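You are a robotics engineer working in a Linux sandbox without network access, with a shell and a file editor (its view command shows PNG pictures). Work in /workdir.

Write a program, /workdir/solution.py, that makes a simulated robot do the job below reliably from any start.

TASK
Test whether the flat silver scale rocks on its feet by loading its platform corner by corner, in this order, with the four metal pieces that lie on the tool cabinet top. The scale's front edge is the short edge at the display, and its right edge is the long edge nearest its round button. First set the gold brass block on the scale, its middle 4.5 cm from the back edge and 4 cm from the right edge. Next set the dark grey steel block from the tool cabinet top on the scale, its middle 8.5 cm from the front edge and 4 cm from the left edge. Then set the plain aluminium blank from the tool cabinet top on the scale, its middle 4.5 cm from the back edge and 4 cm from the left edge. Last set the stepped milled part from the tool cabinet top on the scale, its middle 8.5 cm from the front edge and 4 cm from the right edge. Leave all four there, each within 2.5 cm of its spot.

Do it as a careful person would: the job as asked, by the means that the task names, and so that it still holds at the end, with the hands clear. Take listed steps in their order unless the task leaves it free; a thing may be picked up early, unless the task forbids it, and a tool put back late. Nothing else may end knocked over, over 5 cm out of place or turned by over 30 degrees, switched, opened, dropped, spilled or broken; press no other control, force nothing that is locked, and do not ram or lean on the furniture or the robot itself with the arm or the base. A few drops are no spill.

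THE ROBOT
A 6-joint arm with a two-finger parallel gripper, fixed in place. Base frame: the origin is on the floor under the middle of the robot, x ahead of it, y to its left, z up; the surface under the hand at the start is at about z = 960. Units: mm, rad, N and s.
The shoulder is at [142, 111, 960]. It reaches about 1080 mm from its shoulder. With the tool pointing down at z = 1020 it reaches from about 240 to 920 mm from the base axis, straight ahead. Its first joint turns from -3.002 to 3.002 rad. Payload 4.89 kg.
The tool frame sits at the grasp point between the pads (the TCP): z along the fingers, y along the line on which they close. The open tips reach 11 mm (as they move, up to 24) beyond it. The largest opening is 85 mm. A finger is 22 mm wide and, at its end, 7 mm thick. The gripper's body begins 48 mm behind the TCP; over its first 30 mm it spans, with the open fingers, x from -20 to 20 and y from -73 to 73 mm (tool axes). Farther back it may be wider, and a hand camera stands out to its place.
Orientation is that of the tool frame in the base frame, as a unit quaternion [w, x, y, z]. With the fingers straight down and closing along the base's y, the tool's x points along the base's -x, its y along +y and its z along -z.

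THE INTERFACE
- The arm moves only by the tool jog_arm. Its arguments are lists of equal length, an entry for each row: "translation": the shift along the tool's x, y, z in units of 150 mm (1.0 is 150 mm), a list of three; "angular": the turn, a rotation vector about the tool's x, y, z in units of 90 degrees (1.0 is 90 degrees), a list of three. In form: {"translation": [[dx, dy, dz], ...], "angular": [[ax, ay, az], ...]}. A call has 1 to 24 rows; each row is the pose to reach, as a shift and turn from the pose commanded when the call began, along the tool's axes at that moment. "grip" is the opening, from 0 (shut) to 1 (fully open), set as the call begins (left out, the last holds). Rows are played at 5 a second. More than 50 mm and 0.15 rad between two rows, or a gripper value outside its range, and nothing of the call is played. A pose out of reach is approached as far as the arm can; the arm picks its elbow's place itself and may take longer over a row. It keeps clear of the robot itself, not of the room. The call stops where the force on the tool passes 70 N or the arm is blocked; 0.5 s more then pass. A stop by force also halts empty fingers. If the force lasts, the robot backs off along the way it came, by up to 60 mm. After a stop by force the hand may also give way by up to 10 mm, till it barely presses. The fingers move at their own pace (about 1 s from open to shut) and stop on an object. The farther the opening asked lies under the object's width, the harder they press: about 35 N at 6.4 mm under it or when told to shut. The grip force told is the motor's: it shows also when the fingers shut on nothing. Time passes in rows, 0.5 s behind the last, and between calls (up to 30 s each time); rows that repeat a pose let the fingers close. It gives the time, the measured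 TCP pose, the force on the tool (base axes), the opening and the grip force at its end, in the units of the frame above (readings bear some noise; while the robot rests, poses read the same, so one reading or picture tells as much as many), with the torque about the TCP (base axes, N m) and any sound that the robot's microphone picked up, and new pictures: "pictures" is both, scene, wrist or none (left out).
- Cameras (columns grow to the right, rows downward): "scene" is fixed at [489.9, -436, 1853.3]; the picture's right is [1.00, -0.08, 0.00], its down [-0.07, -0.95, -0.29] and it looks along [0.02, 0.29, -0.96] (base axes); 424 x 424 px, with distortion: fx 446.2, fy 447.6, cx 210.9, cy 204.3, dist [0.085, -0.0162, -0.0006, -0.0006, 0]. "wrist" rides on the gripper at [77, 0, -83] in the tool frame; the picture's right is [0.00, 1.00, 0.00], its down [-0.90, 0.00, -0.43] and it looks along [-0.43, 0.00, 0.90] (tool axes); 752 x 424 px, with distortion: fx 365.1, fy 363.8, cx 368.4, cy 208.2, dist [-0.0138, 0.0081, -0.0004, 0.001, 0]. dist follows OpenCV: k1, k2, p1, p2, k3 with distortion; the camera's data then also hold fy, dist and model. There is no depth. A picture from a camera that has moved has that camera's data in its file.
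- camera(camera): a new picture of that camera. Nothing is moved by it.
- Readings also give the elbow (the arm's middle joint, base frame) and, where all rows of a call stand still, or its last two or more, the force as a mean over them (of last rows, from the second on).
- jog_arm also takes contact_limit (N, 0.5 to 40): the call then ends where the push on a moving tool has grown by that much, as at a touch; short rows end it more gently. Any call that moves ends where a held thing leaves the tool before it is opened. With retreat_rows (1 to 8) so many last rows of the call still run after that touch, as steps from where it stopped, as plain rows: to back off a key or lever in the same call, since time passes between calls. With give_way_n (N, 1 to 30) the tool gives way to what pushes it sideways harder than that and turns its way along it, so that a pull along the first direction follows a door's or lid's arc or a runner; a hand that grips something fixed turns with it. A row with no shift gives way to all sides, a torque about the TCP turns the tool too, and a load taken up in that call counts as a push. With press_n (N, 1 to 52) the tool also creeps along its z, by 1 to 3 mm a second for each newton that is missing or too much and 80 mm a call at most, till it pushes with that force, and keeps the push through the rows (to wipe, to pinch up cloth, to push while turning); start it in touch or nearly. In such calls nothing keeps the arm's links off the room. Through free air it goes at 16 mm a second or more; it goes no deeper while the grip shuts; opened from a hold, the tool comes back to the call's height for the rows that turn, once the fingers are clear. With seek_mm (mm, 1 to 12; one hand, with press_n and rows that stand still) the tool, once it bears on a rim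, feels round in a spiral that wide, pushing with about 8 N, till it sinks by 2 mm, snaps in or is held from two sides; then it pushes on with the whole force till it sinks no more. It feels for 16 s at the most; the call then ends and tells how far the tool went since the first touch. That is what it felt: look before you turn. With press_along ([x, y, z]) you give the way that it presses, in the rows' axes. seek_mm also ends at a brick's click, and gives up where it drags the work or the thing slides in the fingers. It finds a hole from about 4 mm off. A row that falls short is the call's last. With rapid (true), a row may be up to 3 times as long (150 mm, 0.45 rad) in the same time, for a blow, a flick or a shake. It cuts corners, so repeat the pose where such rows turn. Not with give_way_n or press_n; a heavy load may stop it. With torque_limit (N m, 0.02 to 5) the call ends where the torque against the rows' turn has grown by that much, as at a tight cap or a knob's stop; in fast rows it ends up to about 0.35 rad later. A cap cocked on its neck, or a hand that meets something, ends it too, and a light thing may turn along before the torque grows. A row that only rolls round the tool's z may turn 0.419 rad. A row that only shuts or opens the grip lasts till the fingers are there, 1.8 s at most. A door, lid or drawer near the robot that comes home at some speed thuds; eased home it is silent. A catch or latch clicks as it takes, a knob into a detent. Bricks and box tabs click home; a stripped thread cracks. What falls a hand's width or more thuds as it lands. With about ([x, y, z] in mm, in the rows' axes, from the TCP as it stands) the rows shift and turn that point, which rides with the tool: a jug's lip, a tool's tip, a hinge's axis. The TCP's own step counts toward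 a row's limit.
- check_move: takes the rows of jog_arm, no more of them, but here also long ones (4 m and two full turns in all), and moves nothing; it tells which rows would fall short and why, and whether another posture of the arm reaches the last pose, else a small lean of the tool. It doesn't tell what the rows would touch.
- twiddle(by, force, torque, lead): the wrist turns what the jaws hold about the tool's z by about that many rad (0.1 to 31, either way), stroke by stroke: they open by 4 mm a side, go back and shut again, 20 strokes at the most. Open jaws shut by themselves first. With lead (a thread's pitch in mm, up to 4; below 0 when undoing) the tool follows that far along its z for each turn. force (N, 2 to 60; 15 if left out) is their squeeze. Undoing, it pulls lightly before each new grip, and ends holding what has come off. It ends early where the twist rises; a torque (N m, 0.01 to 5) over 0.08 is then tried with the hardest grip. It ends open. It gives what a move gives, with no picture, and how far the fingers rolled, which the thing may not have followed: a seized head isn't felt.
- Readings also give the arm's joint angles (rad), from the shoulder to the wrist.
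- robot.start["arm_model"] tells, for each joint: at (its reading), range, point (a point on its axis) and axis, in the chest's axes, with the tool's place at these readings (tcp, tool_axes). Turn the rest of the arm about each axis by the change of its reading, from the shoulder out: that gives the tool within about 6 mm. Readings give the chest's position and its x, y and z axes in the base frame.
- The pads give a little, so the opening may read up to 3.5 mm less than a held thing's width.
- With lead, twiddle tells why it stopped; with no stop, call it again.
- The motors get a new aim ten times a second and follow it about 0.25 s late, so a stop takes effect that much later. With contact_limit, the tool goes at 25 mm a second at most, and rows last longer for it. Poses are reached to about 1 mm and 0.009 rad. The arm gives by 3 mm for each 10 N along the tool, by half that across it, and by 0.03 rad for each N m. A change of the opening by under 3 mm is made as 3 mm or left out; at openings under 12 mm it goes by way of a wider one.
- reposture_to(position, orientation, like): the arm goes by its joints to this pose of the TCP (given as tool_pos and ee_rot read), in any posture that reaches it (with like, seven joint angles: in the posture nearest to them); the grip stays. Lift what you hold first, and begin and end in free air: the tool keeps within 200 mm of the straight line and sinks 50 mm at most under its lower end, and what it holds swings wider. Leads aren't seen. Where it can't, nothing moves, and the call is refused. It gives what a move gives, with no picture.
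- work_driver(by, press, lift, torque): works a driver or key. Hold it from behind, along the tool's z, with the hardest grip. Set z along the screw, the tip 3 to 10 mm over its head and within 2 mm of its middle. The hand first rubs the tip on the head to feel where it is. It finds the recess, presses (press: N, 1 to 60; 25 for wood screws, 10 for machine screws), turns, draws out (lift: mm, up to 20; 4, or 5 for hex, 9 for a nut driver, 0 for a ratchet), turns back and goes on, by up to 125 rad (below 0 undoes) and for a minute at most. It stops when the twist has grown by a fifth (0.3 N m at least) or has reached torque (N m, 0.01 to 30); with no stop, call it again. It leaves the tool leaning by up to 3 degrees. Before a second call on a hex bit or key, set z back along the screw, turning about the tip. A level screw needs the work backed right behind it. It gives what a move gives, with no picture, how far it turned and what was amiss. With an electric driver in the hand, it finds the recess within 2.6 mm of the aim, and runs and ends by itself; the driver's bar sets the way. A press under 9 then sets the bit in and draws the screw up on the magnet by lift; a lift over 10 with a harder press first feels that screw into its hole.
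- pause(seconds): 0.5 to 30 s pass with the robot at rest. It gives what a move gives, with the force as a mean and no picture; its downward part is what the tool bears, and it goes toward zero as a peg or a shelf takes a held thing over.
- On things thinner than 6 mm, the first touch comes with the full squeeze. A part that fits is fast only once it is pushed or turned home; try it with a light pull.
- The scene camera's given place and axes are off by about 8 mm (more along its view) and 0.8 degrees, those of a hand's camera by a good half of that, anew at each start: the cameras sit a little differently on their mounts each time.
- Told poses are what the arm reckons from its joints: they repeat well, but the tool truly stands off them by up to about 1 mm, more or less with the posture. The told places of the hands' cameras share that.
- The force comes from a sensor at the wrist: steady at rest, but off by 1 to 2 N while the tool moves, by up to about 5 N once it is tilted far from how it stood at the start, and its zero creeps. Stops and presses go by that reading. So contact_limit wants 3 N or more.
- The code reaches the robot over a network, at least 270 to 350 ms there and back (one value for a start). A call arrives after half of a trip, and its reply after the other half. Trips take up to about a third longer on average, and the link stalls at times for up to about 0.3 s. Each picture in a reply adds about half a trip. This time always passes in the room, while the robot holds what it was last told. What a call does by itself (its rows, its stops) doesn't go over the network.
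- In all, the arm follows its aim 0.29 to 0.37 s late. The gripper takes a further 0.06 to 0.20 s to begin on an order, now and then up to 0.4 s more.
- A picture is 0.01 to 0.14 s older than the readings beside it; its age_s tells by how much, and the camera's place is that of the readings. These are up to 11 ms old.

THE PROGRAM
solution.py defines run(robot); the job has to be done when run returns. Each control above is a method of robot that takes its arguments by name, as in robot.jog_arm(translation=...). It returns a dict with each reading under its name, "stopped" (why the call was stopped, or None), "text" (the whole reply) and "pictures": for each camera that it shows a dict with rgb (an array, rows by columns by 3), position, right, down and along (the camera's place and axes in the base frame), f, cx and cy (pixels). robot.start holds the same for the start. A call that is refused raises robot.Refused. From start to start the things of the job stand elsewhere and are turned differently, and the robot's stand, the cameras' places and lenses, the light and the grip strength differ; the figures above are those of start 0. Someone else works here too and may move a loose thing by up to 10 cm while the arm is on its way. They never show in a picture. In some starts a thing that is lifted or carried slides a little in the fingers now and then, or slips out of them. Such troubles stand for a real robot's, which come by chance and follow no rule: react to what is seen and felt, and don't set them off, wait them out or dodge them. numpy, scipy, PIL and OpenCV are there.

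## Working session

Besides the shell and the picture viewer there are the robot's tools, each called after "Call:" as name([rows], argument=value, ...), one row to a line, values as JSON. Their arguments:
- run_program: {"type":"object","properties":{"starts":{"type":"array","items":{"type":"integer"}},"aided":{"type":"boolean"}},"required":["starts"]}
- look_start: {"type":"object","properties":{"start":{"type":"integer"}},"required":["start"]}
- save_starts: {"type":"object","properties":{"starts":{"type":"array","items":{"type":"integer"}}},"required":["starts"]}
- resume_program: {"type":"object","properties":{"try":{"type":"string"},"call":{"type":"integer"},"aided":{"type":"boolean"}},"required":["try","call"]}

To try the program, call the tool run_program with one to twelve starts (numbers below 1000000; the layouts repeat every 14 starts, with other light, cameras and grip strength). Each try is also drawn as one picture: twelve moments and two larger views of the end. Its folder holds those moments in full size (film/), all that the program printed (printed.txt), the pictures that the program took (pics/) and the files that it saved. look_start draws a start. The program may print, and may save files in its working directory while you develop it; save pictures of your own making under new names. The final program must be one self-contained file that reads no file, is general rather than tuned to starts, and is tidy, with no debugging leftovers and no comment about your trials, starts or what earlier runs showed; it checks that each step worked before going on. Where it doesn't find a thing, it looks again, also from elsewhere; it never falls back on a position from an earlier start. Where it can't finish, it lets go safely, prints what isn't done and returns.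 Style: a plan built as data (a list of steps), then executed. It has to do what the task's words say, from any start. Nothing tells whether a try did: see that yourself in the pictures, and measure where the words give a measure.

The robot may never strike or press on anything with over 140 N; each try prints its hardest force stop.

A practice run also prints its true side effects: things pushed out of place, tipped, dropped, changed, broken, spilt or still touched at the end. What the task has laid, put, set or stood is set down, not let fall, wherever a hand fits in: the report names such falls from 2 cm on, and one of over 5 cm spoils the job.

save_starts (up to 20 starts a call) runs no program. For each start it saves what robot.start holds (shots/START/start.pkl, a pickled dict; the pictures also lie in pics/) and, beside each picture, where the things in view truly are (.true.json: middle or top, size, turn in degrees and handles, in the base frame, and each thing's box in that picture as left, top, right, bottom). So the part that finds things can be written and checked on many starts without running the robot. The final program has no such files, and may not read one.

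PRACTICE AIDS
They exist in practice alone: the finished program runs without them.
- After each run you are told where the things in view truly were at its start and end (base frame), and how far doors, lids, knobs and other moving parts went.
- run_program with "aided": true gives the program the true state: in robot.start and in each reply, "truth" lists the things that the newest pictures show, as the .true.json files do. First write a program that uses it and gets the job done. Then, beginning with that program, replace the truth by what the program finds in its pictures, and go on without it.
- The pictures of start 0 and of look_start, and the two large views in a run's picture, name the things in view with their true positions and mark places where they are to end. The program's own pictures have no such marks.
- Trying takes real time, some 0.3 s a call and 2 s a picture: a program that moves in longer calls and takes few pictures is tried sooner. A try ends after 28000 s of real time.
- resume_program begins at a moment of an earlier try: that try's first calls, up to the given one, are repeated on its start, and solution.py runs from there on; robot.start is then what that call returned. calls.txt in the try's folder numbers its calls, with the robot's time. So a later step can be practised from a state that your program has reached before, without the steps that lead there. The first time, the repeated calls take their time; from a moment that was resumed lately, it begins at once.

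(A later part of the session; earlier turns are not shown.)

```bash
cd /workdir; cat dev/p2_vision.py
```

```text
# ---------------------------------------------------------------- pictures

NO_SHIFT = Pose(np.zeros(3), np.eye(3))


def sample(image, pixels):
    flat = pixels.reshape(-1, pixels.shape[-2], 2).astype(np.float32)
    values = cv2.remap(image, flat, None, cv2.INTER_LINEAR, borderMode=cv2.BORDER_REPLICATE)
    return values.reshape(pixels.shape[:-1] + image.shape[2:])


class View:
    """A picture with its camera. The mount is the camera's true place seen from its told one."""

    def __init__(self, picture, mount=NO_SHIFT, tool=None, opening=None, hand_margin=6):
        self.picture, self.mount = picture, mount
        axes = np.array([picture[key] for key in ("right", "down", "along")], float).T
        self.told = Pose(np.array(picture["position"], float), axes)
        rgb = cv2.GaussianBlur(picture["rgb"].astype(np.float32), (0, 0), 1.0)
        self.grey = rgb.mean(2)
        self.gold = (rgb[..., 0] - rgb[..., 2]) / (3 * self.grey + 30)
        self.tones = {False: np.sqrt(self.grey + 4)}
        self.tones[True] = self.tones[False] + 5 * self.gold
        self.slopes = {golden: np.dstack(np.gradient(tone)[::-1]) for golden, tone in self.tones.items()}
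        self.noise = {golden: max(0.022, 1.5 * float(np.median(np.abs(slope))))
                      for golden, slope in self.slopes.items()}
        self.clear = np.zeros(self.grey.shape, np.uint8)
        self.clear[3:-3, 3:-3] = 1
        if tool is not None:
            self.mask_hand(tool, opening, hand_margin)

    def mask_hand(self, tool, opening, margin):
        hand = np.zeros_like(self.clear)
        tip = tip_reach(opening)
        links = [((-19, side * 5, tip - 75), (19, side * (opening / 2 + 32), tip - 46)) for side in (-1, 1)]
        for low, high in finger_boxes(opening) + links:
            outline = self.project(tool.to_world(box_points(low, high, 100)))
            cv2.fillConvexPoly(hand, cv2.convexHull(outline.astype(np.int32)), 1)
        self.clear[cv2.dilate(hand, np.ones((2 * margin + 1,) * 2, np.uint8)) > 0] = 0

    @property
    def camera(self):
        return self.told @ self.mount

    def project(self, points, mount=None):
        local = (self.told @ (mount or self.mount)).to_local(points)
        depth = np.maximum(local[..., 2], 1.0)
        x, y = np.clip(local[..., 0] / depth, -1.5, 1.5), np.clip(local[..., 1] / depth, -1.5, 1.5)
        k1, k2, p1, p2, k3 = self.picture.get("dist", np.zeros(5))
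        r2 = x * x + y * y
        swell = 1 + r2 * (k1 + r2 * (k2 + r2 * k3))
        u = x * swell + 2 * p1 * x * y + p2 * (r2 + 2 * x * x)
        v = y * swell + p1 * (r2 + 2 * y * y) + 2 * p2 * x * y
        focal = self.picture["f"], self.picture.get("fy", self.picture["f"])
        return np.stack([focal[0] * u + self.picture["cx"], focal[1] * v + self.picture["cy"]], -1)

    def shows(self, pixels):
        limit = np.array(self.clear.shape[::-1]) - 1
        at = np.clip(np.rint(pixels), 0, limit).astype(int)
        return self.clear[at[..., 1], at[..., 0]] > 0

    def hidden(self, points, body, grown):
        """Which points lie behind the body, taken as that much larger all round."""
        eye = body.pose.to_local(self.camera.p)
        ray = body.pose.to_local(points) - eye
        ray[np.abs(ray) < 1e-9] = 1e-9
        behind = np.zeros(points.shape[:-1], bool)
        for middle, half in body.shape.boxes:
            reach = np.add(half, grown)
            a, b = (middle - reach - eye) / ray, (middle + reach - eye) / ray
            enter, leave = np.minimum(a, b).max(-1), np.maximum(a, b).min(-1)
            behind |= (enter < leave) & (enter > 0) & (enter < 1)
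        return behind

    def sees(self, points, body, occluders):
        seen = self.shows(self.project(points))
        if body.shape is not CABINET:
            seen &= ~self.hidden(points, body, -0.6)
        for other in occluders:
            if other.shape is not SCALE:
                seen &= ~self.hidden(points, other, 1.5)
        return seen


# ---------------------------------------------------------------- fitting shapes to pictures

@dataclass(frozen=True, eq=False)
class Outline:
    """Points along a shape's edges. The major ones bound its upper faces and should always show."""
    points: np.ndarray
    tangents: np.ndarray
    edge: np.ndarray
    major: np.ndarray


def upper_side(body):
    """The body's axis that points most nearly up or down, and which of the two."""
    axis = int(np.argmax(np.abs(body.pose.R[2])))
    return axis, int(np.sign(body.pose.R[2, axis]))


@functools.cache
def outline_of(shape, axis, sign):
    edges = []
    if shape is SCALE or shape is CABINET:
        corner = SCALE_CORNER_RADIUS if shape is SCALE else 4.0
        height = shape.size[2] / 2 - 1 if shape is SCALE else RIM_HEIGHT
        half = np.array([shape.size[0] / 2, shape.size[1] / 2, 0])
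        for quarter in range(4):
            out, along = turn_z(quarter * np.pi / 2).T[:2]
            middle, run = half * out + height * UP, (np.abs(half @ along) - corner) * along
            edges.append((middle - run, middle + run, True))
            if shape is CABINET:
                edges.append((half * out - run, half * out + run, False))
    else:
        for middle, half in shape.boxes[:2]:
            for run_axis, a, b in itertools.product(range(3), (-1, 1), (-1, 1)):
                signs = np.roll([0, a, b], run_axis)
                run = np.eye(3)[run_axis] * (half[run_axis] - 2)
                major = signs[axis] == sign
                if major or min(half) > 4:
                    edges.append((middle + signs * half - run, middle + signs * half + run, major))
    step = max(2.5, max(shape.size) / 70)
    columns = []
    for number, (a, b, major) in enumerate(edges):
        count = int(np.linalg.norm(b - a) / step) + 2
        columns.append((np.linspace(a, b, count), [unit(b - a)] * count, [number] * count, [major] * count))
    return Outline(*(np.concatenate(column) for column in zip(*columns)))


@dataclass(frozen=True, eq=False)
class Matches:
    """For the outline points in view: the picture's edge that lies nearest across each."""
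    view: View
    points: np.ndarray
    pixels: np.ndarray
    normals: np.ndarray
    offsets: np.ndarray
    weights: np.ndarray
    edge: np.ndarray
    major: np.ndarray

    def misses(self, pose, mount=None):
        across = ((self.view.project(pose.to_world(self.points), mount) - self.pixels) * self.normals).sum(-1)
        return across - self.offsets

    @property
    def trust(self):
        return self.weights * np.where(self.major, 1.0, 0.35)


def match_edges(view, body, occluders, radius):
    outline = outline_of(body.shape, *upper_side(body))
    world = body.pose.to_world(outline.points)
    seen = np.flatnonzero(view.sees(world, body, occluders))
    if len(seen) < 8:
        return None
    pixels = view.project(world[seen])
    along = unit(view.project(world[seen] + outline.tangents[seen] @ body.pose.R.T) - pixels)
    normals = np.c_[along[:, 1], -along[:, 0]]
    steps = np.arange(-radius - 1, radius + 1.1, 0.5)
    probes = pixels[:, None] + steps[:, None] * normals[:, None]
    golden = body.shape is BRASS
    slope = sample(view.slopes[golden], probes)
    across, sideways = np.einsum("nsk,nk->ns", slope, normals), np.einsum("nsk,nk->ns", slope, along)
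    edge = outline.edge[seen]
    neighbours = (edge[:, None] == edge) & (np.abs(seen[:, None] - seen) <= 1)
    blend = neighbours / neighbours.sum(1, keepdims=True)
    across, sideways = blend @ across, blend @ sideways
    if body.shape is CABINET or body.shape is SCALE:
        outward = np.sign(((pixels - view.project(body.pose.p)) * normals).sum(-1, keepdims=True))
        across = np.maximum(across * outward * (1 if body.shape is CABINET else -1), 0)
    strength = np.abs(across)
    contrast = np.maximum(strength - 1.5 * np.abs(sideways) - 1.2 * view.noise[golden], 0) / view.noise[golden]
    weight = (contrast / (contrast + (6.0 if body.shape is SCALE else 1.0)) * view.shows(probes))[:, 1:-1]
    before, here, after = strength[:, :-2], strength[:, 1:-1], strength[:, 2:]
    weight = weight * (here >= before) * (here > after)
    pick = np.argmax(weight * np.exp(-(steps[1:-1] / (radius + 1)) ** 2), 1)
    rows = np.arange(len(seen))
    fine = ((before - after) / np.minimum(2 * (before - 2 * here + after), -1e-9))[rows, pick]
    offsets = steps[1:-1][pick] + 0.5 * np.clip(fine, -0.5, 0.5)
    return Matches(view, outline.points[seen], pixels, normals, offsets, weight[rows, pick], edge,
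                   outline.major[seen])


def solve(misses, trust, spread, tolerances):
    """The parameters that make the misses small, heeding outliers little; spread is their likely size."""
    x, nudge = np.zeros(len(spread)), 1e-3 * np.asarray(spread)
    for tolerance in tolerances:
        miss = misses(x)
        jacobian = np.stack([(misses(x + d) - miss) / d.sum() for d in np.diag(nudge)], 1)
        weighted = jacobian.T * (trust / (1 + (miss / tolerance) ** 2))
        prior = np.diag(1 / np.square(spread))
        x = x - np.linalg.solve(weighted @ jacobian + prior, weighted @ miss + prior @ x)
    return x


FLAT_SPREAD, FREE_SPREAD = (8.0, 8.0, 0.2), (8.0, 8.0, 0.2, 5.0, 0.15, 0.15)


def nudged(pose, x):
    """The pose shifted by x[:2] and turned by x[2]; raised by x[3] and tilted by x[4:] if given."""
    x = np.r_[x, np.zeros(6 - len(x))]
    return Pose(pose.p + x[[0, 1, 3]], turn(x[[4, 5, 2]]) @ pose.R)


def fit(views, body, occluders, radii=(7, 4, 2), spread=FLAT_SPREAD):
    """The body moved onto the edges in the pictures."""
    for radius in radii:
        found = [m for m in (match_edges(view, body, occluders, radius) for view in views) if m]
        if not found:
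            break
        x = solve(lambda x: np.concatenate([m.misses(nudged(body.pose, x)) for m in found]),
                  np.concatenate([m.trust for m in found]), spread, [max(0.8, radius / 2.5)] * 3)
        body = Body(body.shape, nudged(body.pose, x))
    return body


@dataclass(frozen=True, eq=False)
class Sighting:
    """How well the pictures bear out a body; the first four are shares from 0 to 1."""
    in_view: float
    support: float
    weak_side: float
    minor_support: float
    looks_right: bool
    body: Body

    @property
    def score(self):
        return (self.looks_right * min(1.0, 0.4 + self.in_view)
                * (0.62 * self.support + 0.28 * self.weak_side + 0.1 * self.minor_support))


def top_face(body, inset=4.0):
    axis, sign = upper_side(body)
    middle, half = (np.array(v) for v in body.shape.boxes[0])
    reach = np.maximum(half - inset, 0)
    spans = [[sign * half[k]] if k == axis else np.linspace(-reach[k], reach[k], 7) for k in range(3)]
    return body.pose.to_world(middle + np.array(list(itertools.product(*spans))))


def likeness(look, grey, gold):
    """Whether spots of this brightness and yellowness may belong to a thing of that look."""
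    if look == "gold":
        return gold > 0.12
    low, high = {"mat": (5, 52), "dark": (30, 105), "light": (60, 255), "polished": (35, 255)}[look]
    return (gold < 0.10) & (grey > low) & (grey <= high)


def judge(views, body, occluders):
    outline = outline_of(body.shape, *upper_side(body))
    hits, edges, majors, alike, in_view = [], [], [], [], 0.0
    slack = 2.2 if body.shape is CABINET else 1.6
    for view in views:
        found = match_edges(view, body, occluders, 2)
        if found is None:
            continue
        hits.append(np.minimum(found.weights / 0.6, 1) * np.exp(-(found.offsets / slack) ** 4))
        edges.append(found.edge)
        majors.append(found.major)
        in_view = max(in_view, found.major.sum() / outline.major.sum())
        if body.shape is not CABINET:
            face = top_face(body)
            pixels = view.project(face[view.sees(face, body, occluders)])
            if len(pixels):
                alike.append(likeness(body.shape.look, sample(view.grey, pixels), sample(view.gold, pixels)))
    if not hits or not np.concatenate(majors).any():
        return Sighting(0.0, 0.0, 0.0, 0.0, False, body)
    hits, edges, majors = np.concatenate(hits), np.concatenate(edges), np.concatenate(majors)
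    sides = [hits[edges == e].mean() for e in np.unique(edges[majors]) if (edges == e).sum() >= 5]
    weak = np.mean(sorted(sides)[:max(1, len(sides) // 3)]) if len(sides) >= 2 else 0.0
    looks_right = body.shape is CABINET or (bool(alike) and np.concatenate(alike).mean() > 0.6)
    minor = hits[~majors].mean() if (~majors).any() else hits.mean()
    return Sighting(in_view, hits[majors].mean(), weak, minor, looks_right, body)


def find_rectangles(view, size, height, look, middle, reach, count):
    """Likely places (x, y, yaw) of a level rectangle at that height, within reach of the middle."""
    cell = min(max(size) / 50, 5.0) if max(size) > 80 else 1.6
    half = int((reach + max(size) / 2) / cell) + 2
    offsets = np.arange(-half, half + 1) * cell
    xs, ys = np.meshgrid(middle[0] + offsets, middle[1] + offsets)
    pixels = view.project(np.dstack([xs, ys, np.full_like(xs, height)]))
    golden = look == "gold"
    shown = cv2.erode(view.shows(pixels).astype(np.float32), np.ones((3, 3), np.uint8))
    tone = cv2.GaussianBlur(sample(view.tones[golden], pixels), (0, 0), 0.7)
    alike = likeness(look, sample(view.grey, pixels), sample(view.gold, pixels))
    layers = np.dstack([*(slope * shown for slope in np.gradient(tone)[::-1]), shown,
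                        shown * alike]).astype(np.float32)
    knee = 2.5 * view.noise[golden] * (3 if max(size) > 80 else 1)
    found = []
    for angle in np.linspace(0, np.pi / 2, int(np.pi / 2 * max(size) / cell / 4.0), endpoint=False):
        cos, sin = np.cos(angle), np.sin(angle)
        spin = np.array([[cos, -sin, half * (1 - cos + sin)], [sin, cos, half * (1 - sin - cos)]])
        gx, gy, seen, inside = cv2.split(cv2.warpAffine(layers, spin, tone.shape,
                                                        flags=cv2.INTER_LINEAR | cv2.WARP_INVERSE_MAP))
        slopes = np.abs(gx * cos + gy * sin), np.abs(gy * cos - gx * sin)
        edges = [np.maximum(slopes[k] - slopes[1 - k], 0) for k in (0, 1)]
        edges = [e / (e + knee) + 0.3 * (1 - seen) for e in edges]
        for quarter, (w, h) in enumerate((size, size[::-1])):
            w, h = w / cell, h / cell
            upright, level = cv2.blur(edges[0], (1, int(h - 2))), cv2.blur(edges[1], (int(w - 2), 1))
            sides = [np.roll(upright, round(s * w / 2), 1) for s in (-1, 1)]
            sides += [np.roll(level, round(s * h / 2), 0) for s in (-1, 1)]
            inner = int(w - 4), int(h - 4)
            cover = cv2.blur(seen, inner)
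            score = (sum(sides) / 4 + 0.5 * np.minimum.reduce(sides)
                     + 0.6 * np.minimum(cv2.blur(inside, inner) / (cover + 0.05), 0.85)) * (cover > 0.35)
            for _ in range(3):
                _, best, _, at = cv2.minMaxLoc(score)
                cv2.circle(score, at, 8, 0, -1)
                xy = middle[:2] + (spin @ [*at, 1] - half) * cell
                if best > 0.6 and np.linalg.norm(xy - middle[:2]) < reach:
                    found.append((best, *xy, angle + quarter * np.pi / 2))
    kept = []
    for _, x, y, yaw in sorted(found, reverse=True):
        if len(kept) < count and all(np.hypot(x - a, y - b) > 4 * cell or abs(wrap(2 * (yaw - c))) > 0.5
                                     for a, b, c in kept):
            kept.append((x, y, yaw))
    return kept


def search(views, shape, floors, occluders, middle, reach, lying=False, count=4):
    """Sightings of a shape standing level (or lying on a side) on one of the floors, best first."""
    rests = [turn([0, np.pi / 2, 0]), turn([np.pi / 2, 0, 0])] if lying else [np.eye(3)]
    flips = (0.0, np.pi) if shape is STEPPED else (0.0,)
    sightings = []
    for view, floor, rest in itertools.product(views, floors, rests):
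        tall = np.abs(rest @ shape.size)[2]
        for box_middle, box_half in shape.boxes[:1 if lying or shape is not STEPPED else 2]:
            offset, half = rest @ box_middle, np.abs(rest @ box_half)
            height = floor + tall / 2 + offset[2] + half[2]
            places = find_rectangles(view, tuple(2 * half[:2]), height, shape.look, middle, reach, count)
            for (x, y, yaw), flip in itertools.product(places, flips):
                spin = turn_z(yaw + flip)
                place = np.array([x, y, floor + tall / 2]) - spin @ (offset * [1, 1, 0])
                body = fit([view], Body(shape, Pose(place, spin @ rest)), occluders, radii=(5, 3, 2))
                if len(views) > 1:
                    body = fit(views, body, occluders, radii=(3, 2))
                sightings.append(judge(views, body, occluders))
    return sorted(sightings, key=lambda sighting: -sighting.score)


def rough_scale(view, middle, reach):
    """The best sighting of the scale by a camera whose place isn't known well, or None."""
    bodies = [fit([view], standing(SCALE, (x, y), yaw, TOP_Z), [], (22, 14, 8, 4, 2), FREE_SPREAD)
              for x, y, yaw in find_rectangles(view, SCALE.size[:2], PLATFORM_Z, SCALE.look, middle, reach, 3)]
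    return max((judge([view], body, []) for body in bodies), key=lambda sighting: sighting.score, default=None)


def face_scale_forward(views, scale, occluders):
    """The scale turned so that its button is at the front right, or None if that doesn't show."""
    angles = np.linspace(0, 2 * np.pi, 16, endpoint=False)
    ring = np.c_[np.cos(angles), np.sin(angles), np.zeros(16)]
    options = [Body(SCALE, Pose(scale.pose.p, turn_z(angle) @ scale.pose.R)) for angle in (0, np.pi)]
    darkness = []
    for option in options:
        values = [0.0]
        for view in views:
            points = option.pose.to_world(np.vstack([0.7 * ring, 1.6 * ring]) * BUTTON_RADIUS + [*BUTTON_AT, 10.0])
            if view.sees(points, option, occluders).all():
                grey = sample(view.grey, view.project(points))
                values.append(1 - np.median(grey[:16]) / np.median(grey[16:]))
        darkness.append(max(values))
    best = int(np.argmax(darkness))
    return options[best] if darkness[best] > 0.22 and darkness[best] > 2 * darkness[1 - best] else None


def calibrate(sighted):
    """The hand camera's mount from (view, body) pairs that show the same things from several sides."""
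    shapes = list({body.shape: None for _, body in sighted})
    poses = {body.shape: standing(body.shape, body.pose.p, body.pose.yaw, TOP_Z).pose for _, body in sighted}
    found = []
    for view, body in sighted:
        if abs(wrap(body.pose.yaw - poses[body.shape].yaw)) > np.pi / 2:
            body = Body(body.shape, Pose(body.pose.p, body.pose.R @ turn_z(np.pi)))
        occluders = [other for seen_in, other in sighted if seen_in is view and other.shape is not body.shape]
        found.append((match_edges(view, body, occluders, 3), shapes.index(body.shape)))

    def misses(x):
        mount = Pose(x[:3], turn(x[3:6]))
        moved = [nudged(poses[shape], x[6 + 3 * k:9 + 3 * k]) for k, shape in enumerate(shapes)]
        return np.concatenate([m.misses(moved[k], mount) for m, k in found])

    trust = np.concatenate([m.trust for m, _ in found])
    x = solve(misses, trust, (2.0,) * 3 + (0.004,) * 3 + (20.0, 20.0, 0.3) * len(shapes), (30, 10, 4, 2, 1, 1, 1))
    return Pose(x[:3], turn(x[3:6])), np.median(np.abs(misses(x))[trust > 0.3])
```

```bash
cd /workdir; cat dev/p3_plan.py; cat dev/aided_main.py; cat dev/lib.py dev/common.py dev/ev.py
```

```text
# ---------------------------------------------------------------- planning grasps and routes

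HOVER = 95.0            # the hand looks at a piece from this far behind its grasp
CARRY_GAP = 22.0        # a carried piece passes this high over the platform and other things
RELEASE_GAP = 6.0       # each finger backs this far off a piece that has been set down


@dataclass(frozen=True, eq=False)
class Grasp:
    hold: Pose          # the tool in the piece's frame
    width: float
    opening: float
    set_turn: float     # the piece's turn on the scale
    cost: float

    @property
    def release(self):
        return min(self.width + 2 * RELEASE_GAP, FULL_OPENING)


def resting_at(shape, scale, spot, set_turn):
    """The piece as it should stand on the scale."""
    return standing(shape, scale.pose.to_world([*spot, 0.0]), scale.pose.yaw + set_turn, PLATFORM_Z)


def grasp_options(piece):
    """Ways to pinch the piece, with the cost of their departures from a deep, central, upright hold."""
    middle, half = (np.array(v) for v in piece.shape.boxes[0])
    upward = piece.pose.R[2]
    tall = int(np.argmax(np.abs(upward)))
    up = np.eye(3)[tall] * np.sign(upward[tall])
    underside, top = -piece.shape.size[tall] / 2, middle @ up + half[tall]
    for across, sign in itertools.product(set(range(3)) - {tall}, (1, -1)):
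        width, closing = 2 * half[across], sign * np.eye(3)[across]
        along = np.cross(closing, -up)
        for lean, shift, tips, gap in itertools.product(np.radians(np.arange(-48, 49, 6)), (0, -9, 9, -17, 17),
                                                        (3.5, 9.5, 17.0), (11.0, 7.0, 3.5)):
            tip_middle = underside + tips + 11 * abs(np.sin(lean))
            depth = top - tip_middle
            if depth < 9 or abs(shift) > np.abs(along) @ half - 8:
                continue
            axes = np.c_[along, closing, -up] @ turn([0.0, lean, 0.0])
            touch = min(depth / np.cos(lean), 34.0) / 2
            pads = middle - (middle @ up - tip_middle - touch * np.cos(lean)) * up + shift * along
            hold = Pose(pads + (touch - tip_reach(width)) * axes[:, 2], axes)
            opening = min(width + 2 * gap, FULL_OPENING)
            cost = (12 * abs(lean) + 0.6 * abs(shift) + 0.8 * max(0.0, 22 - depth) + 0.2 * max(0.0, width - 50)
                    + 0.03 * tips + 0.25 * (11 - (opening - width) / 2) ** 2 + 60 * (width > 75))
            for set_turn, extra in ((0.0, 0), (np.pi, 0), (np.pi / 2, 25), (-np.pi / 2, 25)):
                yield Grasp(hold, width, opening, set_turn, cost + extra)


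def choose_grasp(kinematics, piece, spot, scale, cabinet, others, hand):
    """The cheapest grasp that is in reach and free of other things at both ends, or None."""
    fixed = [scale, cabinet, *others]
    ranked = []
    for grasp in grasp_options(piece):
        pick = piece.pose @ grasp.hold
        goal = resting_at(piece.shape, scale, spot, grasp.set_turn)
        place = goal.pose @ grasp.hold
        if min(-pick.R[2, 2], -place.R[2, 2]) < 0.64:
            continue
        start, end = kinematics.heading(pick), kinematics.heading(place)
        cost = (grasp.cost + 2.0 * abs(end - start) + 1.5 * abs(start - kinematics.heading(hand))
                + 1.5 * abs(end - kinematics.bearing(place.p)))
        ranked.append((cost, len(ranked), grasp, pick, goal, place))
    ranked.sort(key=lambda entry: entry[:2])

    best, best_cost = None, np.inf
    outline = shape_points(piece.shape)
    for cost, _, grasp, pick, goal, place in ranked:
        if cost >= best_cost:
            break
        taking = pick.to_world(hand_points(grasp.opening, grasp.width))
        room = clearance(taking, fixed)
        if room < 1.5 or taking[:, 2].min() < TOP_Z + 2.5 or piece.distance(taking, slice(1, None)).min() < 2.5:
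            continue
        leaving = place.to_world(hand_points(grasp.release, grasp.width))
        room = min(room, clearance(leaving, [cabinet, *others]), clearance(goal.pose.to_world(outline), others))
        if room < 1.5 or scale.distance(leaving).min() < 2.5 or goal.distance(leaving, slice(1, None)).min() < 2.5:
            continue
        needed = (pick, pick.backed(HOVER), pick.shifted(55 * UP), place, place.backed(HOVER))
        if min(cabinet.distance(pose.to_world(HAND_BODY)).min() for pose in needed) < 15:
            continue
        cost += 0.6 * max(0.0, 8 - room) ** 2 if piece.pose.p[2] < PLATFORM_Z + 3 else 0.6 * max(0.0, 3 - room) ** 2
        if cost < best_cost and all(kinematics.reaches(pose) for pose in needed):
            best, best_cost = grasp, cost
    return best


def ground_track(start, end, load, scale, cabinet, others):
    """Points for the TCP from start to end that keep the load off other pieces, the rim and the button."""
    cell = 8.0
    xs, ys = (np.arange(-half, half + cell, cell) for half in MAT_HALF)
    local = np.stack(np.meshgrid(xs, ys, [0.0], indexing="ij"), -1)[:, :, 0]
    nodes = cabinet.pose.to_world(local)
    reach = load @ end.R.T
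    hull = cv2.convexHull(reach[:, :2].astype(np.float32))[:, 0]
    rim = np.vstack([np.linspace(a, b, 5, endpoint=False) for a, b in zip(hull, np.roll(hull, 1, 0))])
    swept = nodes[:, :, None] + np.c_[rim, np.zeros(len(rim))]

    def nearness(gap, zone):
        return np.clip(1 - gap / zone, 0, 1) ** 2

    def side_gaps(body):
        return body.distance(swept * [1, 1, 0] + [0, 0, body.corners()[:, 2].min() + 2])

    toll = np.ones(nodes.shape[:2])
    for body in others:
        toll += 30 * nearness(side_gaps(body).min(-1), 22)
    toll += 8 * nearness((MAT_HALF - np.abs(cabinet.pose.to_local(swept)[..., :2])).min((-1, -2)), 20)
    button = scale.pose.to_world([*BUTTON_AT, 0.0])
    toll += 30 * nearness(np.linalg.norm((swept - button)[..., :2], axis=-1).min(-1) - BUTTON_RADIUS, 15)
    farthest = max(np.linalg.norm(start.p[:2]), np.linalg.norm(end.p[:2]), 860.0)
    toll += 5 * np.maximum(np.linalg.norm(nodes[..., :2], axis=-1) - farthest, 0)
    rearmost = max(cabinet.pose.to_local(start.p)[1], cabinet.pose.to_local(end.p)[1], MAT_HALF[1] - 140)
    toll += 5 * np.maximum(local[..., 1] - rearmost, 0)
    over_scale = side_gaps(scale)
    toll += 1.5 * ((over_scale.min(-1) < 0) & (over_scale.max(-1) > 0))

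    index = np.arange(toll.size).reshape(toll.shape)
    links = []
    for dx, dy in ((1, 0), (0, 1), (1, 1), (1, -1), (2, 1), (1, 2), (2, -1), (1, -2)):
        here = index[:len(xs) - dx, max(0, -dy):len(ys) - max(0, dy)].ravel()
        there = here + dx * len(ys) + dy
        links.append((np.hypot(dx, dy) * (toll.flat[here] + toll.flat[there]), here, there))
    weight, here, there = (np.concatenate(column) for column in zip(*links))
    graph = sparse.csr_matrix((weight, (here, there)), shape=(toll.size, toll.size))
    flat = nodes.reshape(-1, 3)[:, :2]
    first, last = (int(np.linalg.norm(flat - pose.p[:2], axis=1).argmin()) for pose in (start, end))
    towards_last = csgraph.dijkstra(graph, directed=False, indices=last, return_predecessors=True)[1]
    chain = [first]
    while chain[-1] != last:
        chain.append(towards_last[chain[-1]])
    track = np.vstack([[start.p[:2]] * 5, flat[chain[1:-1]], [end.p[:2]] * 5])
    return ndimage.gaussian_filter1d(track, 1.2, axis=0, mode="nearest", radius=4)


def carry_route(kinematics, start, end, grasp, shape, scale, cabinet, others):
    """Tool poses that take a held piece to just over its place, low and round the other pieces."""
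    held = grasp.hold.inverse().to_world(shape_points(shape))
    hand = hand_points(grasp.width)
    load = np.vstack([held, *(box_points(*box, 40) for box in finger_boxes(grasp.width)[::2])])
    tracks = (ground_track(start, end, load, scale, cabinet, others), np.array([start.p[:2], end.p[:2]]))
    for track in tracks:
        run = np.r_[0, np.cumsum(np.linalg.norm(np.diff(track, axis=0), axis=1) + 1e-6)]
        swing = np.linalg.norm(turn_vector(start.R.T @ end.R))
        share = eased(max(run[-1] / 22, swing / 0.075, 2))
        poses, heights = [], []
        for s in np.r_[0, share]:
            pose = kinematics.between(start, end, min(1.0, s / 0.8))
            pose = Pose(np.array([*(np.interp(s * run[-1], run, c) for c in track.T), 0.0]), pose.R)
            points = pose.to_world(np.vstack([held, hand]))
            height = PLATFORM_Z + CARRY_GAP - points[:len(held), 2].min()
            for body in others:
                corners = body.corners()[:, 2]
                near = body.distance(points * [1, 1, 0] + [0, 0, corners.min() + 2]) < 6
                if near.any():
                    height = max(height, corners.max() + CARRY_GAP - points[near, 2].min())
            poses.append(pose)
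            heights.append(height)
        heights = ndimage.uniform_filter1d(ndimage.maximum_filter1d(heights, 5, mode="nearest"), 3, mode="nearest")
        route = [pose.shifted(height * UP) for pose, height in zip(poses, heights)]
        if all(kinematics.reaches(pose) and cabinet.distance(pose.to_world(HAND_BODY)).min() > 8
               for pose in route[::2]):
            return route
    return None


def eased(steps):
    """Shares of a way, from just after 0 to 1, in about that many even steps but slow at both ends."""
    count = int(np.ceil(steps)) + 2
    pace = np.minimum(1.0, np.minimum(np.arange(1, count + 1), np.arange(count, 0, -1)) / 3)
    return np.cumsum(pace) / pace.sum()


# ---------------------------------------------------------------- moving

class Arm:
    """The robot's controls in terms of tool poses; keeps the latest reply."""

    MOST_ROWS, ROW_SHIFT, ROW_TURN = 22, 42.0, 0.125

    def __init__(self, robot):
        self.robot, self.reply = robot, robot.start
        self.kinematics = Kinematics(robot.start)

    @property
    def pose(self):
        w, x, y, z = self.reply["ee_rot"]
        return Pose(np.array(self.reply["tool_pos"], float), Rotation.from_quat([x, y, z, w]).as_matrix())

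    @property
    def opening(self):
        return self.reply["grip_width"]

    @property
    def support(self):
        """The upward force on the tool."""
        return self.reply["contact_force"][2]

    def follow(self, poses, opening=None, pictures=None, **options):
        """Goes through the poses, a row each. Returns why it stopped early, or None."""
        if opening is not None:
            options["grip"] = float(np.clip(opening / FULL_OPENING, 0, 1))
        poses = list(poses)
        while poses:
            rows = self.rows_through(poses[:self.MOST_ROWS])
            rest = poses[self.MOST_ROWS:]
            rows, poses = rows[:self.MOST_ROWS], rows[self.MOST_ROWS:] + rest
            steps = [self.pose.inverse() @ pose for pose in rows]
            if pictures and not poses:
                options["pictures"] = pictures
            self.reply = self.robot.jog_arm(translation=[(s.p / 150).tolist() for s in steps],
                                            angular=[(turn_vector(s.R) / (np.pi / 2)).tolist() for s in steps],
                                            **options)
            if self.reply["stopped"]:
                return self.reply["stopped"]
        return None

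    def rows_through(self, poses):
        """The poses, with more put in between where a step would be too long for one row."""
        rows, last = [], self.pose
        for pose in poses:
            count = int(np.ceil(max(self.steps(last, pose) / 1.08, 1)))
            rows += [self.kinematics.between(last, pose, (i + 1) / count) for i in range(count)]
            last = pose
        return rows

    def steps(self, a, b, row_shift=ROW_SHIFT):
        swing = abs(self.kinematics.heading(a) - self.kinematics.heading(b))
        swing = max(swing, np.linalg.norm(turn_vector(a.R.T @ b.R)))
        return max(np.linalg.norm(b.p - a.p) / row_shift, swing / self.ROW_TURN)

    def line(self, a, b, row_shift=ROW_SHIFT):
        return [self.kinematics.between(a, b, s) for s in eased(self.steps(a, b, row_shift))]

    def move(self, target, row_shift=ROW_SHIFT, **options):
        return self.follow(self.line(self.pose, target, row_shift), **options)

    def feel(self, target, limit, row_shift):
        """Creeps towards the target. Returns why it stopped: a touch, for one."""
        start = self.pose
        count = int(np.ceil(max(self.steps(start, target, row_shift), 1)))
        return self.follow([self.kinematics.between(start, target, (i + 1) / count) for i in range(count)],
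                           contact_limit=limit)

    def set_fingers(self, opening, rows=3):
        return self.follow([self.pose] * rows, opening=opening)

    def rest(self, seconds=0.5):
        self.reply = self.robot.pause(seconds=seconds)

import pickle,builtins
LOG=[]
def print(*a): LOG.append(' '.join(map(str,a)))
NAMES={'brass block':BRASS,'steel block':STEEL,'aluminium blank':BLANK,'unchecked part':STEPPED,'parts scale':SCALE}
SPOTS=[(BRASS,(45,65)),(STEEL,(-45,-25)),(BLANK,(-45,65)),(STEPPED,(45,-25))]
class Spy:
    def __init__(s,r): s.r=r; s.start=r.start; s.log=[r.start]; s.world={}; s.cab=None; s.tag='start'; s.note(r.start,'start',{})
    def note(s,rep,n,k):
        rep['tag']=s.tag
        print(len(s.log)-1,s.tag,n,'t',rep.get('t'),rep.get('tool_pos'),'F',rep.get('contact_force'),'w',rep.get('grip_width'),rep.get('grasp_force'),'STOP '+str(rep['stopped']) if rep.get('stopped') else '', [l for l in rep['text'].split('\n') if 'sound' in l or 'heard' in l] or '')
        for t in rep.get('truth',[]):
            if t['name'] in NAMES:
                sh=NAMES[t['name']]; b=Body(sh,Pose(np.array(t['centre']),turn_z(np.radians(t['yaw']))))
                o=s.world.get(sh)
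                if o is not None and not s.tag.startswith('held') and (np.linalg.norm(o.pose.p-b.pose.p)>2): print('   moved',t)
                s.world[sh]=b
            if t['name']=='top tool cabinet drawer':
                s.cab=Body(CABINET,Pose(np.array([t['centre'][0]+72,t['centre'][1]-72,TOP_Z]),turn_z(np.radians(-135))))
    def __getattr__(s,n):
        def f(**k):
            rep=getattr(s.r,n)(**k); s.log.append(rep); s.note(rep,n,k); return rep
        return f
def run(robot):
    spy=Spy(robot)
    try: go(spy)
    finally: open('log.txt','w').write('\n'.join(LOG)); pickle.dump(spy.log,open('log.pkl','wb'))
def go(spy):
    arm=Arm(spy); K=arm.kinematics; W=spy.world
    spy.tag='survey'
    arm.move(Pose(np.array([560,-200,1250.]),hand_axes(-np.pi/4)),pictures='both')
    cab=spy.cab
    def over(x,y,z,h,l=0): return Pose(cab.pose.to_world([x,y,z]),hand_axes(cab.pose.yaw+np.pi/2+np.radians(h),np.radians(l)))
    arm.move(over(-130,0,230,0,8),pictures='wrist')
    arm.move(over(-20,10,200,-55),pictures='wrist')
    arm.move(over(40,0,170,50),pictures='wrist')
    for sh,spot in SPOTS:
      for attempt in range(9):
        spy.tag='hover '+sh.name
        for i in range(3):
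            piece=W[sh]; scale=W[SCALE]
            scale=Body(SCALE,Pose(scale.pose.p,turn_z(scale.pose.yaw))) 
            others=[W[s] for s in PIECES if s is not sh]
            g=choose_grasp(K,piece,spot,scale,cab,others,arm.pose)
            print('grasp',sh.name,g and (g.width,g.opening,round(g.set_turn,2),round(g.cost,1),g.hold.p.round(1),np.degrees(np.arccos(-g.hold.R[2,2])).round()))
            if g is None: return
            pick=piece.pose@g.hold
            arm.move(pick.backed(HOVER),opening=85,pictures='wrist')
            if np.linalg.norm(W[sh].pose.p-piece.pose.p)<2: break
        spy.tag='down'
        arm.move(pick.backed(42),opening=g.opening,pictures='wrist')
        if np.linalg.norm(W[sh].pose.p-piece.pose.p)>2:
            arm.move(pick.backed(HOVER),pictures='both'); continue
        arm.feel(pick,8,5); arm.follow([arm.pose],pictures='wrist')
        spy.tag='held close'
        arm.follow([arm.pose]*5,opening=0)
        if abs(arm.opening-g.width)>5:
            spy.tag='missed';arm.set_fingers(g.opening); arm.move(pick.backed(HOVER+60),pictures='both'); continue
        place=resting_at(sh,scale,spot,g.set_turn).pose@g.hold
        route=carry_route(K,pick,place,g,sh,scale,cab,others)
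        spy.tag='held lift'
        stop=arm.move(route[0],12,pictures='wrist')
        spy.tag='held carry'
        stop=stop or arm.follow(route[1:],pictures='both')
        if not stop:
            print('   in hand',[ (t['centre'],t['yaw'],t['tilt']) for t in arm.reply['truth'] if NAMES.get(t['name']) is sh], (arm.pose@g.hold.inverse()).p.round(1))
            spy.tag='held set'
            arm.rest()
            arm.feel(place.shifted(-6*UP),8,2)
            print('   touch at',(arm.pose.p-place.p).round(1))
            arm.rest()
            spy.tag='held release'
            arm.set_fingers(g.release)
            arm.move(arm.pose.backed(HOVER+20),25,pictures='wrist')
            spy.tag='check'
            goal=resting_at(sh,scale,spot,0).pose.p
            print('   off',(W[sh].pose.p-goal).round(1))
            if np.linalg.norm(W[sh].pose.p-goal)<12: break
        else:
            spy.tag='lost'
            arm.move(arm.pose.shifted(120*UP),opening=85,pictures='both')
    spy.tag='final'
    arm.move(Pose(scale.pose.p+[0,0,170],hand_axes(-np.pi/4)),opening=85,pictures='both')
    arm.move(over(0,-150,300,0),pictures='both')
import pickle,glob,time,sys,os
_src=''.join(open('/workdir/dev/'+f).read() for f in ('p1_model.py','p2_vision.py','p3_plan.py','p4_job.py') if os.path.exists('/workdir/dev/'+f))
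open('/workdir/dev/allsrc.py','w').write(_src)
from allsrc import *
np.set_printoptions(precision=1,suppress=True,linewidth=200)
NAMES={'brass block':BRASS,'steel block':STEEL,'aluminium blank':BLANK,'unchecked part':STEPPED,'parts scale':SCALE}
def tool_of(l):
    w,x,y,z=l['ee_rot']; return Pose(np.array(l['tool_pos']),Rotation.from_quat([x,y,z,w]).as_matrix())
def wview(l,mount=NO_SHIFT,m=6): return View(l['pictures']['wrist'],mount,tool_of(l),l['grip_width'],m)
def truths(L):
    W={};out=[]
    for l in L:
        for t in l.get('truth',[]):
            if t['name'] in NAMES: W[NAMES[t['name']]]=Body(NAMES[t['name']],Pose(np.array(t['centre'])+[0,0,{BRASS:.5,STEPPED:-.5}.get(NAMES[t['name']],0)],turn_z(np.radians(t['yaw']))))
            if t['name']=='top tool cabinet drawer': W[CABINET]=Body(CABINET,Pose(np.array([t['centre'][0]+69.3,t["centre"][1]-69.3,TOP_Z]),turn_z(np.radians(-135))))
        out.append(dict(W))
    return out
def draw(view,bodies,scale=1,gamma=.7):
    im=(255*(view.picture['rgb']/255.)**gamma).astype(np.uint8)
    edge=cv2.morphologyEx(view.clear,cv2.MORPH_GRADIENT,np.ones((2,2),np.uint8))>0; im[edge]=(0,120,255)
    im=cv2.resize(im,None,fx=scale,fy=scale,interpolation=cv2.INTER_CUBIC)
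    for b in bodies:
        o=outline_of(b.shape,*upper_side(b)); P=b.pose.to_world(o.points); s=view.sees(P,b,[x for x in bodies if x is not b and x.shape is not CABINET])
        for uv,m in zip(view.project(P)[s],o.major[s]): cv2.circle(im,tuple(np.rint((uv+.5)*scale-.5).astype(int).tolist()),1 if scale>1 else 0,(255,0,0) if m else (0,255,0),-1)
    return im
def save(im,n='o'): cv2.imwrite(f'/workdir/dev/{n}.png',im[...,::-1])
RUNS=sorted(glob.glob('/workdir/runs/00[34]_*'),key=lambda d:int(d.split('start')[1]))
import pickle,json,numpy as np,cv2
from scipy.spatial.transform import Rotation as Rot
def load(s): return pickle.load(open(f'/workdir/shots/{s}/start.pkl','rb'))
def truth(s):
    T={}
    for ss in (s%14,s%14+14,s):
        for c in ('scene','wrist'):
            try:
                for t in json.load(open(f'/workdir/shots/{ss}/pics/000_{c}.true.json'))['things']: T[t['name']]=t
            except FileNotFoundError: pass
    return T
def proj(p,P):
    R=np.array([p['right'],p['down'],p['along']]);c=(P-np.array(p['position']))@R.T
    x=c[...,0]/c[...,2];y=c[...,1]/c[...,2];k1,k2,p1,p2,k3=p['dist'];r2=x*x+y*y
    g=1+k1*r2+k2*r2*r2+k3*r2**3
    return np.stack([p['f']*(x*g+2*p1*x*y+p2*(r2+2*x*x))+p['cx'],p['fy']*(y*g+p1*(r2+2*y*y)+2*p2*x*y)+p['cy']],-1)
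def ray(p,uv):
    K=np.array([[p['f'],0,p['cx']],[0,p['fy'],p['cy']],[0,0,1]])
    n=cv2.undistortPoints(np.array(uv,float).reshape(-1,1,2),K,np.array(p['dist'],float)).reshape(-1,2)
    R=np.array([p['right'],p['down'],p['along']])
    d=np.c_[n,np.ones(len(n))]@R
    return d/np.linalg.norm(d,axis=1)[:,None]
def quatR(q): return Rot.from_quat([q[1],q[2],q[3],q[0]]).as_matrix()
import pickle,sys,glob,numpy as np,re
for d in sys.argv[1:]:
    L=pickle.load(open(d+'/log.pkl','rb')); out=[]
    for i,l in enumerate(L):
        if l.get('stopped') and 'left the tool' in l['stopped']: out.append(f"{i}:slip[{l['tag']}]")
        elif l.get('stopped') and 'set' not in l['tag']: out.append(f"{i}:stop[{l['tag']}] {l['stopped'][:50]}")
    print(d,out)
    for ln in open(d+'/log.txt'):
        if 'moved' in ln: print('  ',re.sub("'size.*?\\],","",ln.strip())[:130])
        if 'touch at' in ln and float(ln.replace(']','').split()[-1])>2.5: print('  ',prev,ln.strip())
        if 'in hand' in ln: prev=ln.strip()
```

```bash
cd /workdir; cat dev/t10.py dev/t11.py dev/t8.py; ls runs; ls runs/004_start10 2>/dev/null | head; cat dev/mont.py dev/mv.py
```

```text
from lib import *
import collections
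M=pickle.load(open('mounts.pkl','rb'));R=collections.defaultdict(list)
for d in RUNS:
    L=pickle.load(open(d+'/log.pkl','rb'));TT=truths(L);mount=Pose(*M[d])
    for i,l in enumerate(L):
        if 'wrist' not in l.get('pictures',{}) or l['tag']=='start': continue
        v=wview(l,mount);T=TT[max(i,4)];fresh={NAMES.get(t['name']) for t in l['truth']}
        kind='held' if l['tag'] in('held lift','held carry','held close') else 'near' if l['tag']=='down' else 'far'
        for sh in (SCALE,*PIECES):
            if sh not in fresh: continue
            if T[sh].pose.p[2]-sh.size[2]/2>PLATFORM_Z+3 or (kind=='held' and sh is not SCALE and np.linalg.norm(T[sh].pose.p-tool_of(l).p)<40): continue
            occ=[T[k] for k in PIECES if k is not sh]
            b=fit([v],T[sh],occ);j=judge([v],b,occ)
            if j.in_view>.55: R[sh.name,'scale' if T[sh].pose.p[2]>985 else 'mat',kind].append((j.score,np.linalg.norm(b.pose.p-T[sh].pose.p),j.support,j.weak_side,j.looks_right,d[-6:],i))
for k in sorted(R):
    a=sorted(R[k]);s=[x[0] for x in a]
    print(k,len(a),np.percentile(s,[0,5,20,50]).round(2).tolist(),'err',np.percentile([x[1] for x in a],[50,100]),[(x[5],x[6],round(float(x[2]),2),round(float(x[3]),2),bool(x[4])) for x in a[:3] if x[0]<.6])
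from lib import *
import collections
from multiprocessing import Pool
cv2.setNumThreads(1)
M=pickle.load(open('mounts.pkl','rb'))
def one(d):
    out=[]
    L=pickle.load(open(d+'/log.pkl','rb'));TT=truths(L);mount=Pose(*M[d])
    idx=[i for i,l in enumerate(L) if 'wrist' in l.get('pictures',{}) and (l['tag'] in('lost','final') or i in(1,2) or l['tag'].startswith('hover') or l['tag']=='held release')]
    for i in idx[int(d.split('start')[1])%2::2]:
        l=L[i];v=wview(l,mount);T=TT[max(i,4)]
        for sh in PIECES:
            occ=[T[k] for k in PIECES if k is not sh]
            S=search([v],sh,[TOP_Z,PLATFORM_Z],occ,T[sh].pose.p+[30,-40,0],150)
            j=judge([v],fit([v],T[sh],occ),occ)
            err=[np.linalg.norm(s.body.pose.p-T[sh].pose.p) for s in S]
            good=max([s.score for s,e in zip(S,err) if e<5],default=0)
            bad=max([(s.score,round(float(e)),round(float(s.in_view),2),round(float(s.body.pose.p[2]-T[sh].pose.p[2]))) for s,e in zip(S,err) if e>=5],default=(0,0,0,0))
            out.append((sh.name[:7],d[-6:],i,round(float(j.in_view),2),round(float(j.score),2),round(float(good),2),round(float(bad[0]),2),bad[1:]))
    return out
if __name__=='__main__':
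    t0=time.time()
    R=sum(Pool(2).map(one,RUNS),[]);print(len(R),time.time()-t0)
    print('missed',*[r for r in R if r[3]>.6 and r[5]<r[4]-.1],sep='\n')
    print('false',*sorted([r for r in R if r[6]>.5],key=lambda r:-r[6])[:25],sep='\n')
    print(len([r for r in R if r[6]>.5]),len([r for r in R if r[6]>r[5] and r[3]>.6]))
from lib import *
import allsrc
M=pickle.load(open('mounts.pkl','rb'));data=[];ims=[]
for d in RUNS:
    L=pickle.load(open(d+'/log.pkl','rb'));TT=truths(L);mount=Pose(*M[d])
    for i,l in enumerate(L):
        if 'wrist' in l.get('pictures',{}) and (l['tag'] in('survey','lost','final') or l['tag'].startswith('hover')):
            data.append((wview(l,mount),TT[max(i,4)],d,l['tag']))
def dims(sh,make,x0,n=4):
    x=np.array(x0,float)
    for it in range(n):
        S=make(x);rows=[]
        for d in RUNS:
            groups={}
            for v,T,dd,tag in data:
                if dd==d: groups.setdefault(tuple(T[sh].pose.p.round()),[]).append((v,T))
            for g in groups.values():
                T=g[0][1];occ=[T[k] for k in PIECES if k is not sh]
                b=fit([v for v,_ in g],Body(S,T[sh].pose),occ,(5,3))
                for v,T in g:
                    m=match_edges(v,b,[T[k] for k in PIECES if k is not sh],4 if it<2 else 2)
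                    if m and m.major.sum()>60: rows.append((m,b))
        o0=outline_of(S,2,1)
        def mis(dx):
            out=[]
            for m,b in rows:
                out.append(((m.view.project(b.pose.to_world(warp(m.points,m.edge,x,dx)))-m.pixels)*m.normals).sum(-1)-m.offsets)
            return np.concatenate(out)
        dx=solve(mis,np.concatenate([m.trust for m,_ in rows]),[1.]*len(x),[1.5,1,1]);x+=dx;print(x.round(2).tolist())
    return S
def make(x): return Shape('s',(50.,80.,39.),(((x[6],x[7],(x[2]-14.5)/2),(x[0],x[1],(x[2]+14.5)/2)),((0,0,(x[5]-19.5)/2),(x[3],x[4],(x[5]+19.5)/2)),STEPPED.boxes[2]),'polished')
def warp(P,e,x,dx):
    boss=(e<12)[:,None]
    return np.where(boss,P*[1+dx[0]/x[0],1+dx[1]/x[1],1]+np.c_[0*e+dx[6],0*e+dx[7],dx[2]*(P[:,2]>x[2]-.1)],P*[1+dx[3]/x[3],1+dx[4]/x[4],1]+[0,0,dx[5]])
S=dims(STEPPED,make,[13.5,26.5,19.5,25,40,-14.5,0,0],5)
for v,T,d,tag in [r for r in data if r[3].startswith('hover step')][:3]+[r for r in data if r[3].startswith('hover alu')][4:7]:
    b=fit([v],Body(S,T[STEPPED].pose),[]);u=v.project(b.pose.p).astype(int).clip(85,[752-85,424-85])*3
    ims.append(draw(v,[b],3)[u[1]-255:u[1]+255,u[0]-255:u[0]+255])
save(np.vstack([np.hstack(ims[:3]),np.hstack(ims[3:])]))
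002_start1
003_start0
003_start1
003_start5
003_start9
004_start10
004_start11
004_start12
004_start13
004_start2
004_start3
004_start4
004_start6
004_start7
004_start8
calls.txt
film
film.png
log.pkl
log.txt
pics
printed.txt
solution.py
import pickle,sys,numpy as np,cv2
def load(s): return pickle.load(open(f'/workdir/shots/{s}/start.pkl','rb'))
if __name__=='__main__':
    for name,rng in (('a',range(0,6)),('b',range(6,12)),('c',range(12,18))):
        rows=[]
        for s in rng:
            d=load(s); p=d['pictures']
            im=np.hstack([p['scene']['rgb'],p['wrist']['rgb']]).copy()
            cv2.putText(im,str(s),(5,25),0,1,(255,255,0),2)
            rows.append(im)
        M=np.hstack([np.vstack(rows[:3]),np.vstack(rows[3:])])
        cv2.imwrite(f'dev/m_{name}.png',M[...,::-1])
import numpy as np, cv2, pickle
from scipy.spatial.transform import Rotation as Rot
def quatR(q): return Rot.from_quat([q[1],q[2],q[3],q[0]]).as_matrix()
DOWN=np.diag([-1.,1,-1])
def ori(yaw,lean=0):
    return Rot.from_euler('z',yaw,degrees=True).as_matrix()@Rot.from_euler('y',-lean,degrees=True).as_matrix()@DOWN
class Arm:
    def __init__(s,robot): s.r=robot; s.st=robot.start; s.log=[robot.start]
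    @property
    def p(s): return np.array(s.st['tool_pos'])
    @property
    def R(s): return quatR(s.st['ee_rot'])
    def go(s,p,R=None,step=40,**kw):
        p=np.array(p,float); R=s.R if R is None else R
        while True:
            d=s.R.T@(p-s.p); w=Rot.from_matrix(s.R.T@R).as_rotvec()
            n=max(1,int(np.ceil(max(np.linalg.norm(d)/step,np.linalg.norm(w)/.14))))
            m=min(n,23); f=np.arange(1,m+1)/n; f=np.r_[f,f[-1]]
            k=dict(kw)
            if m<n: k.pop('pictures',None)
            s.st=s.r.jog_arm(translation=(f[:,None]*d/150).tolist(),angular=(f[:,None]*w/(np.pi/2)).tolist(),**k)
            s.log.append(s.st)
            print(s.st['text'].replace('\n',' | '))
            if m==n or s.st['stopped']: return s.st
```

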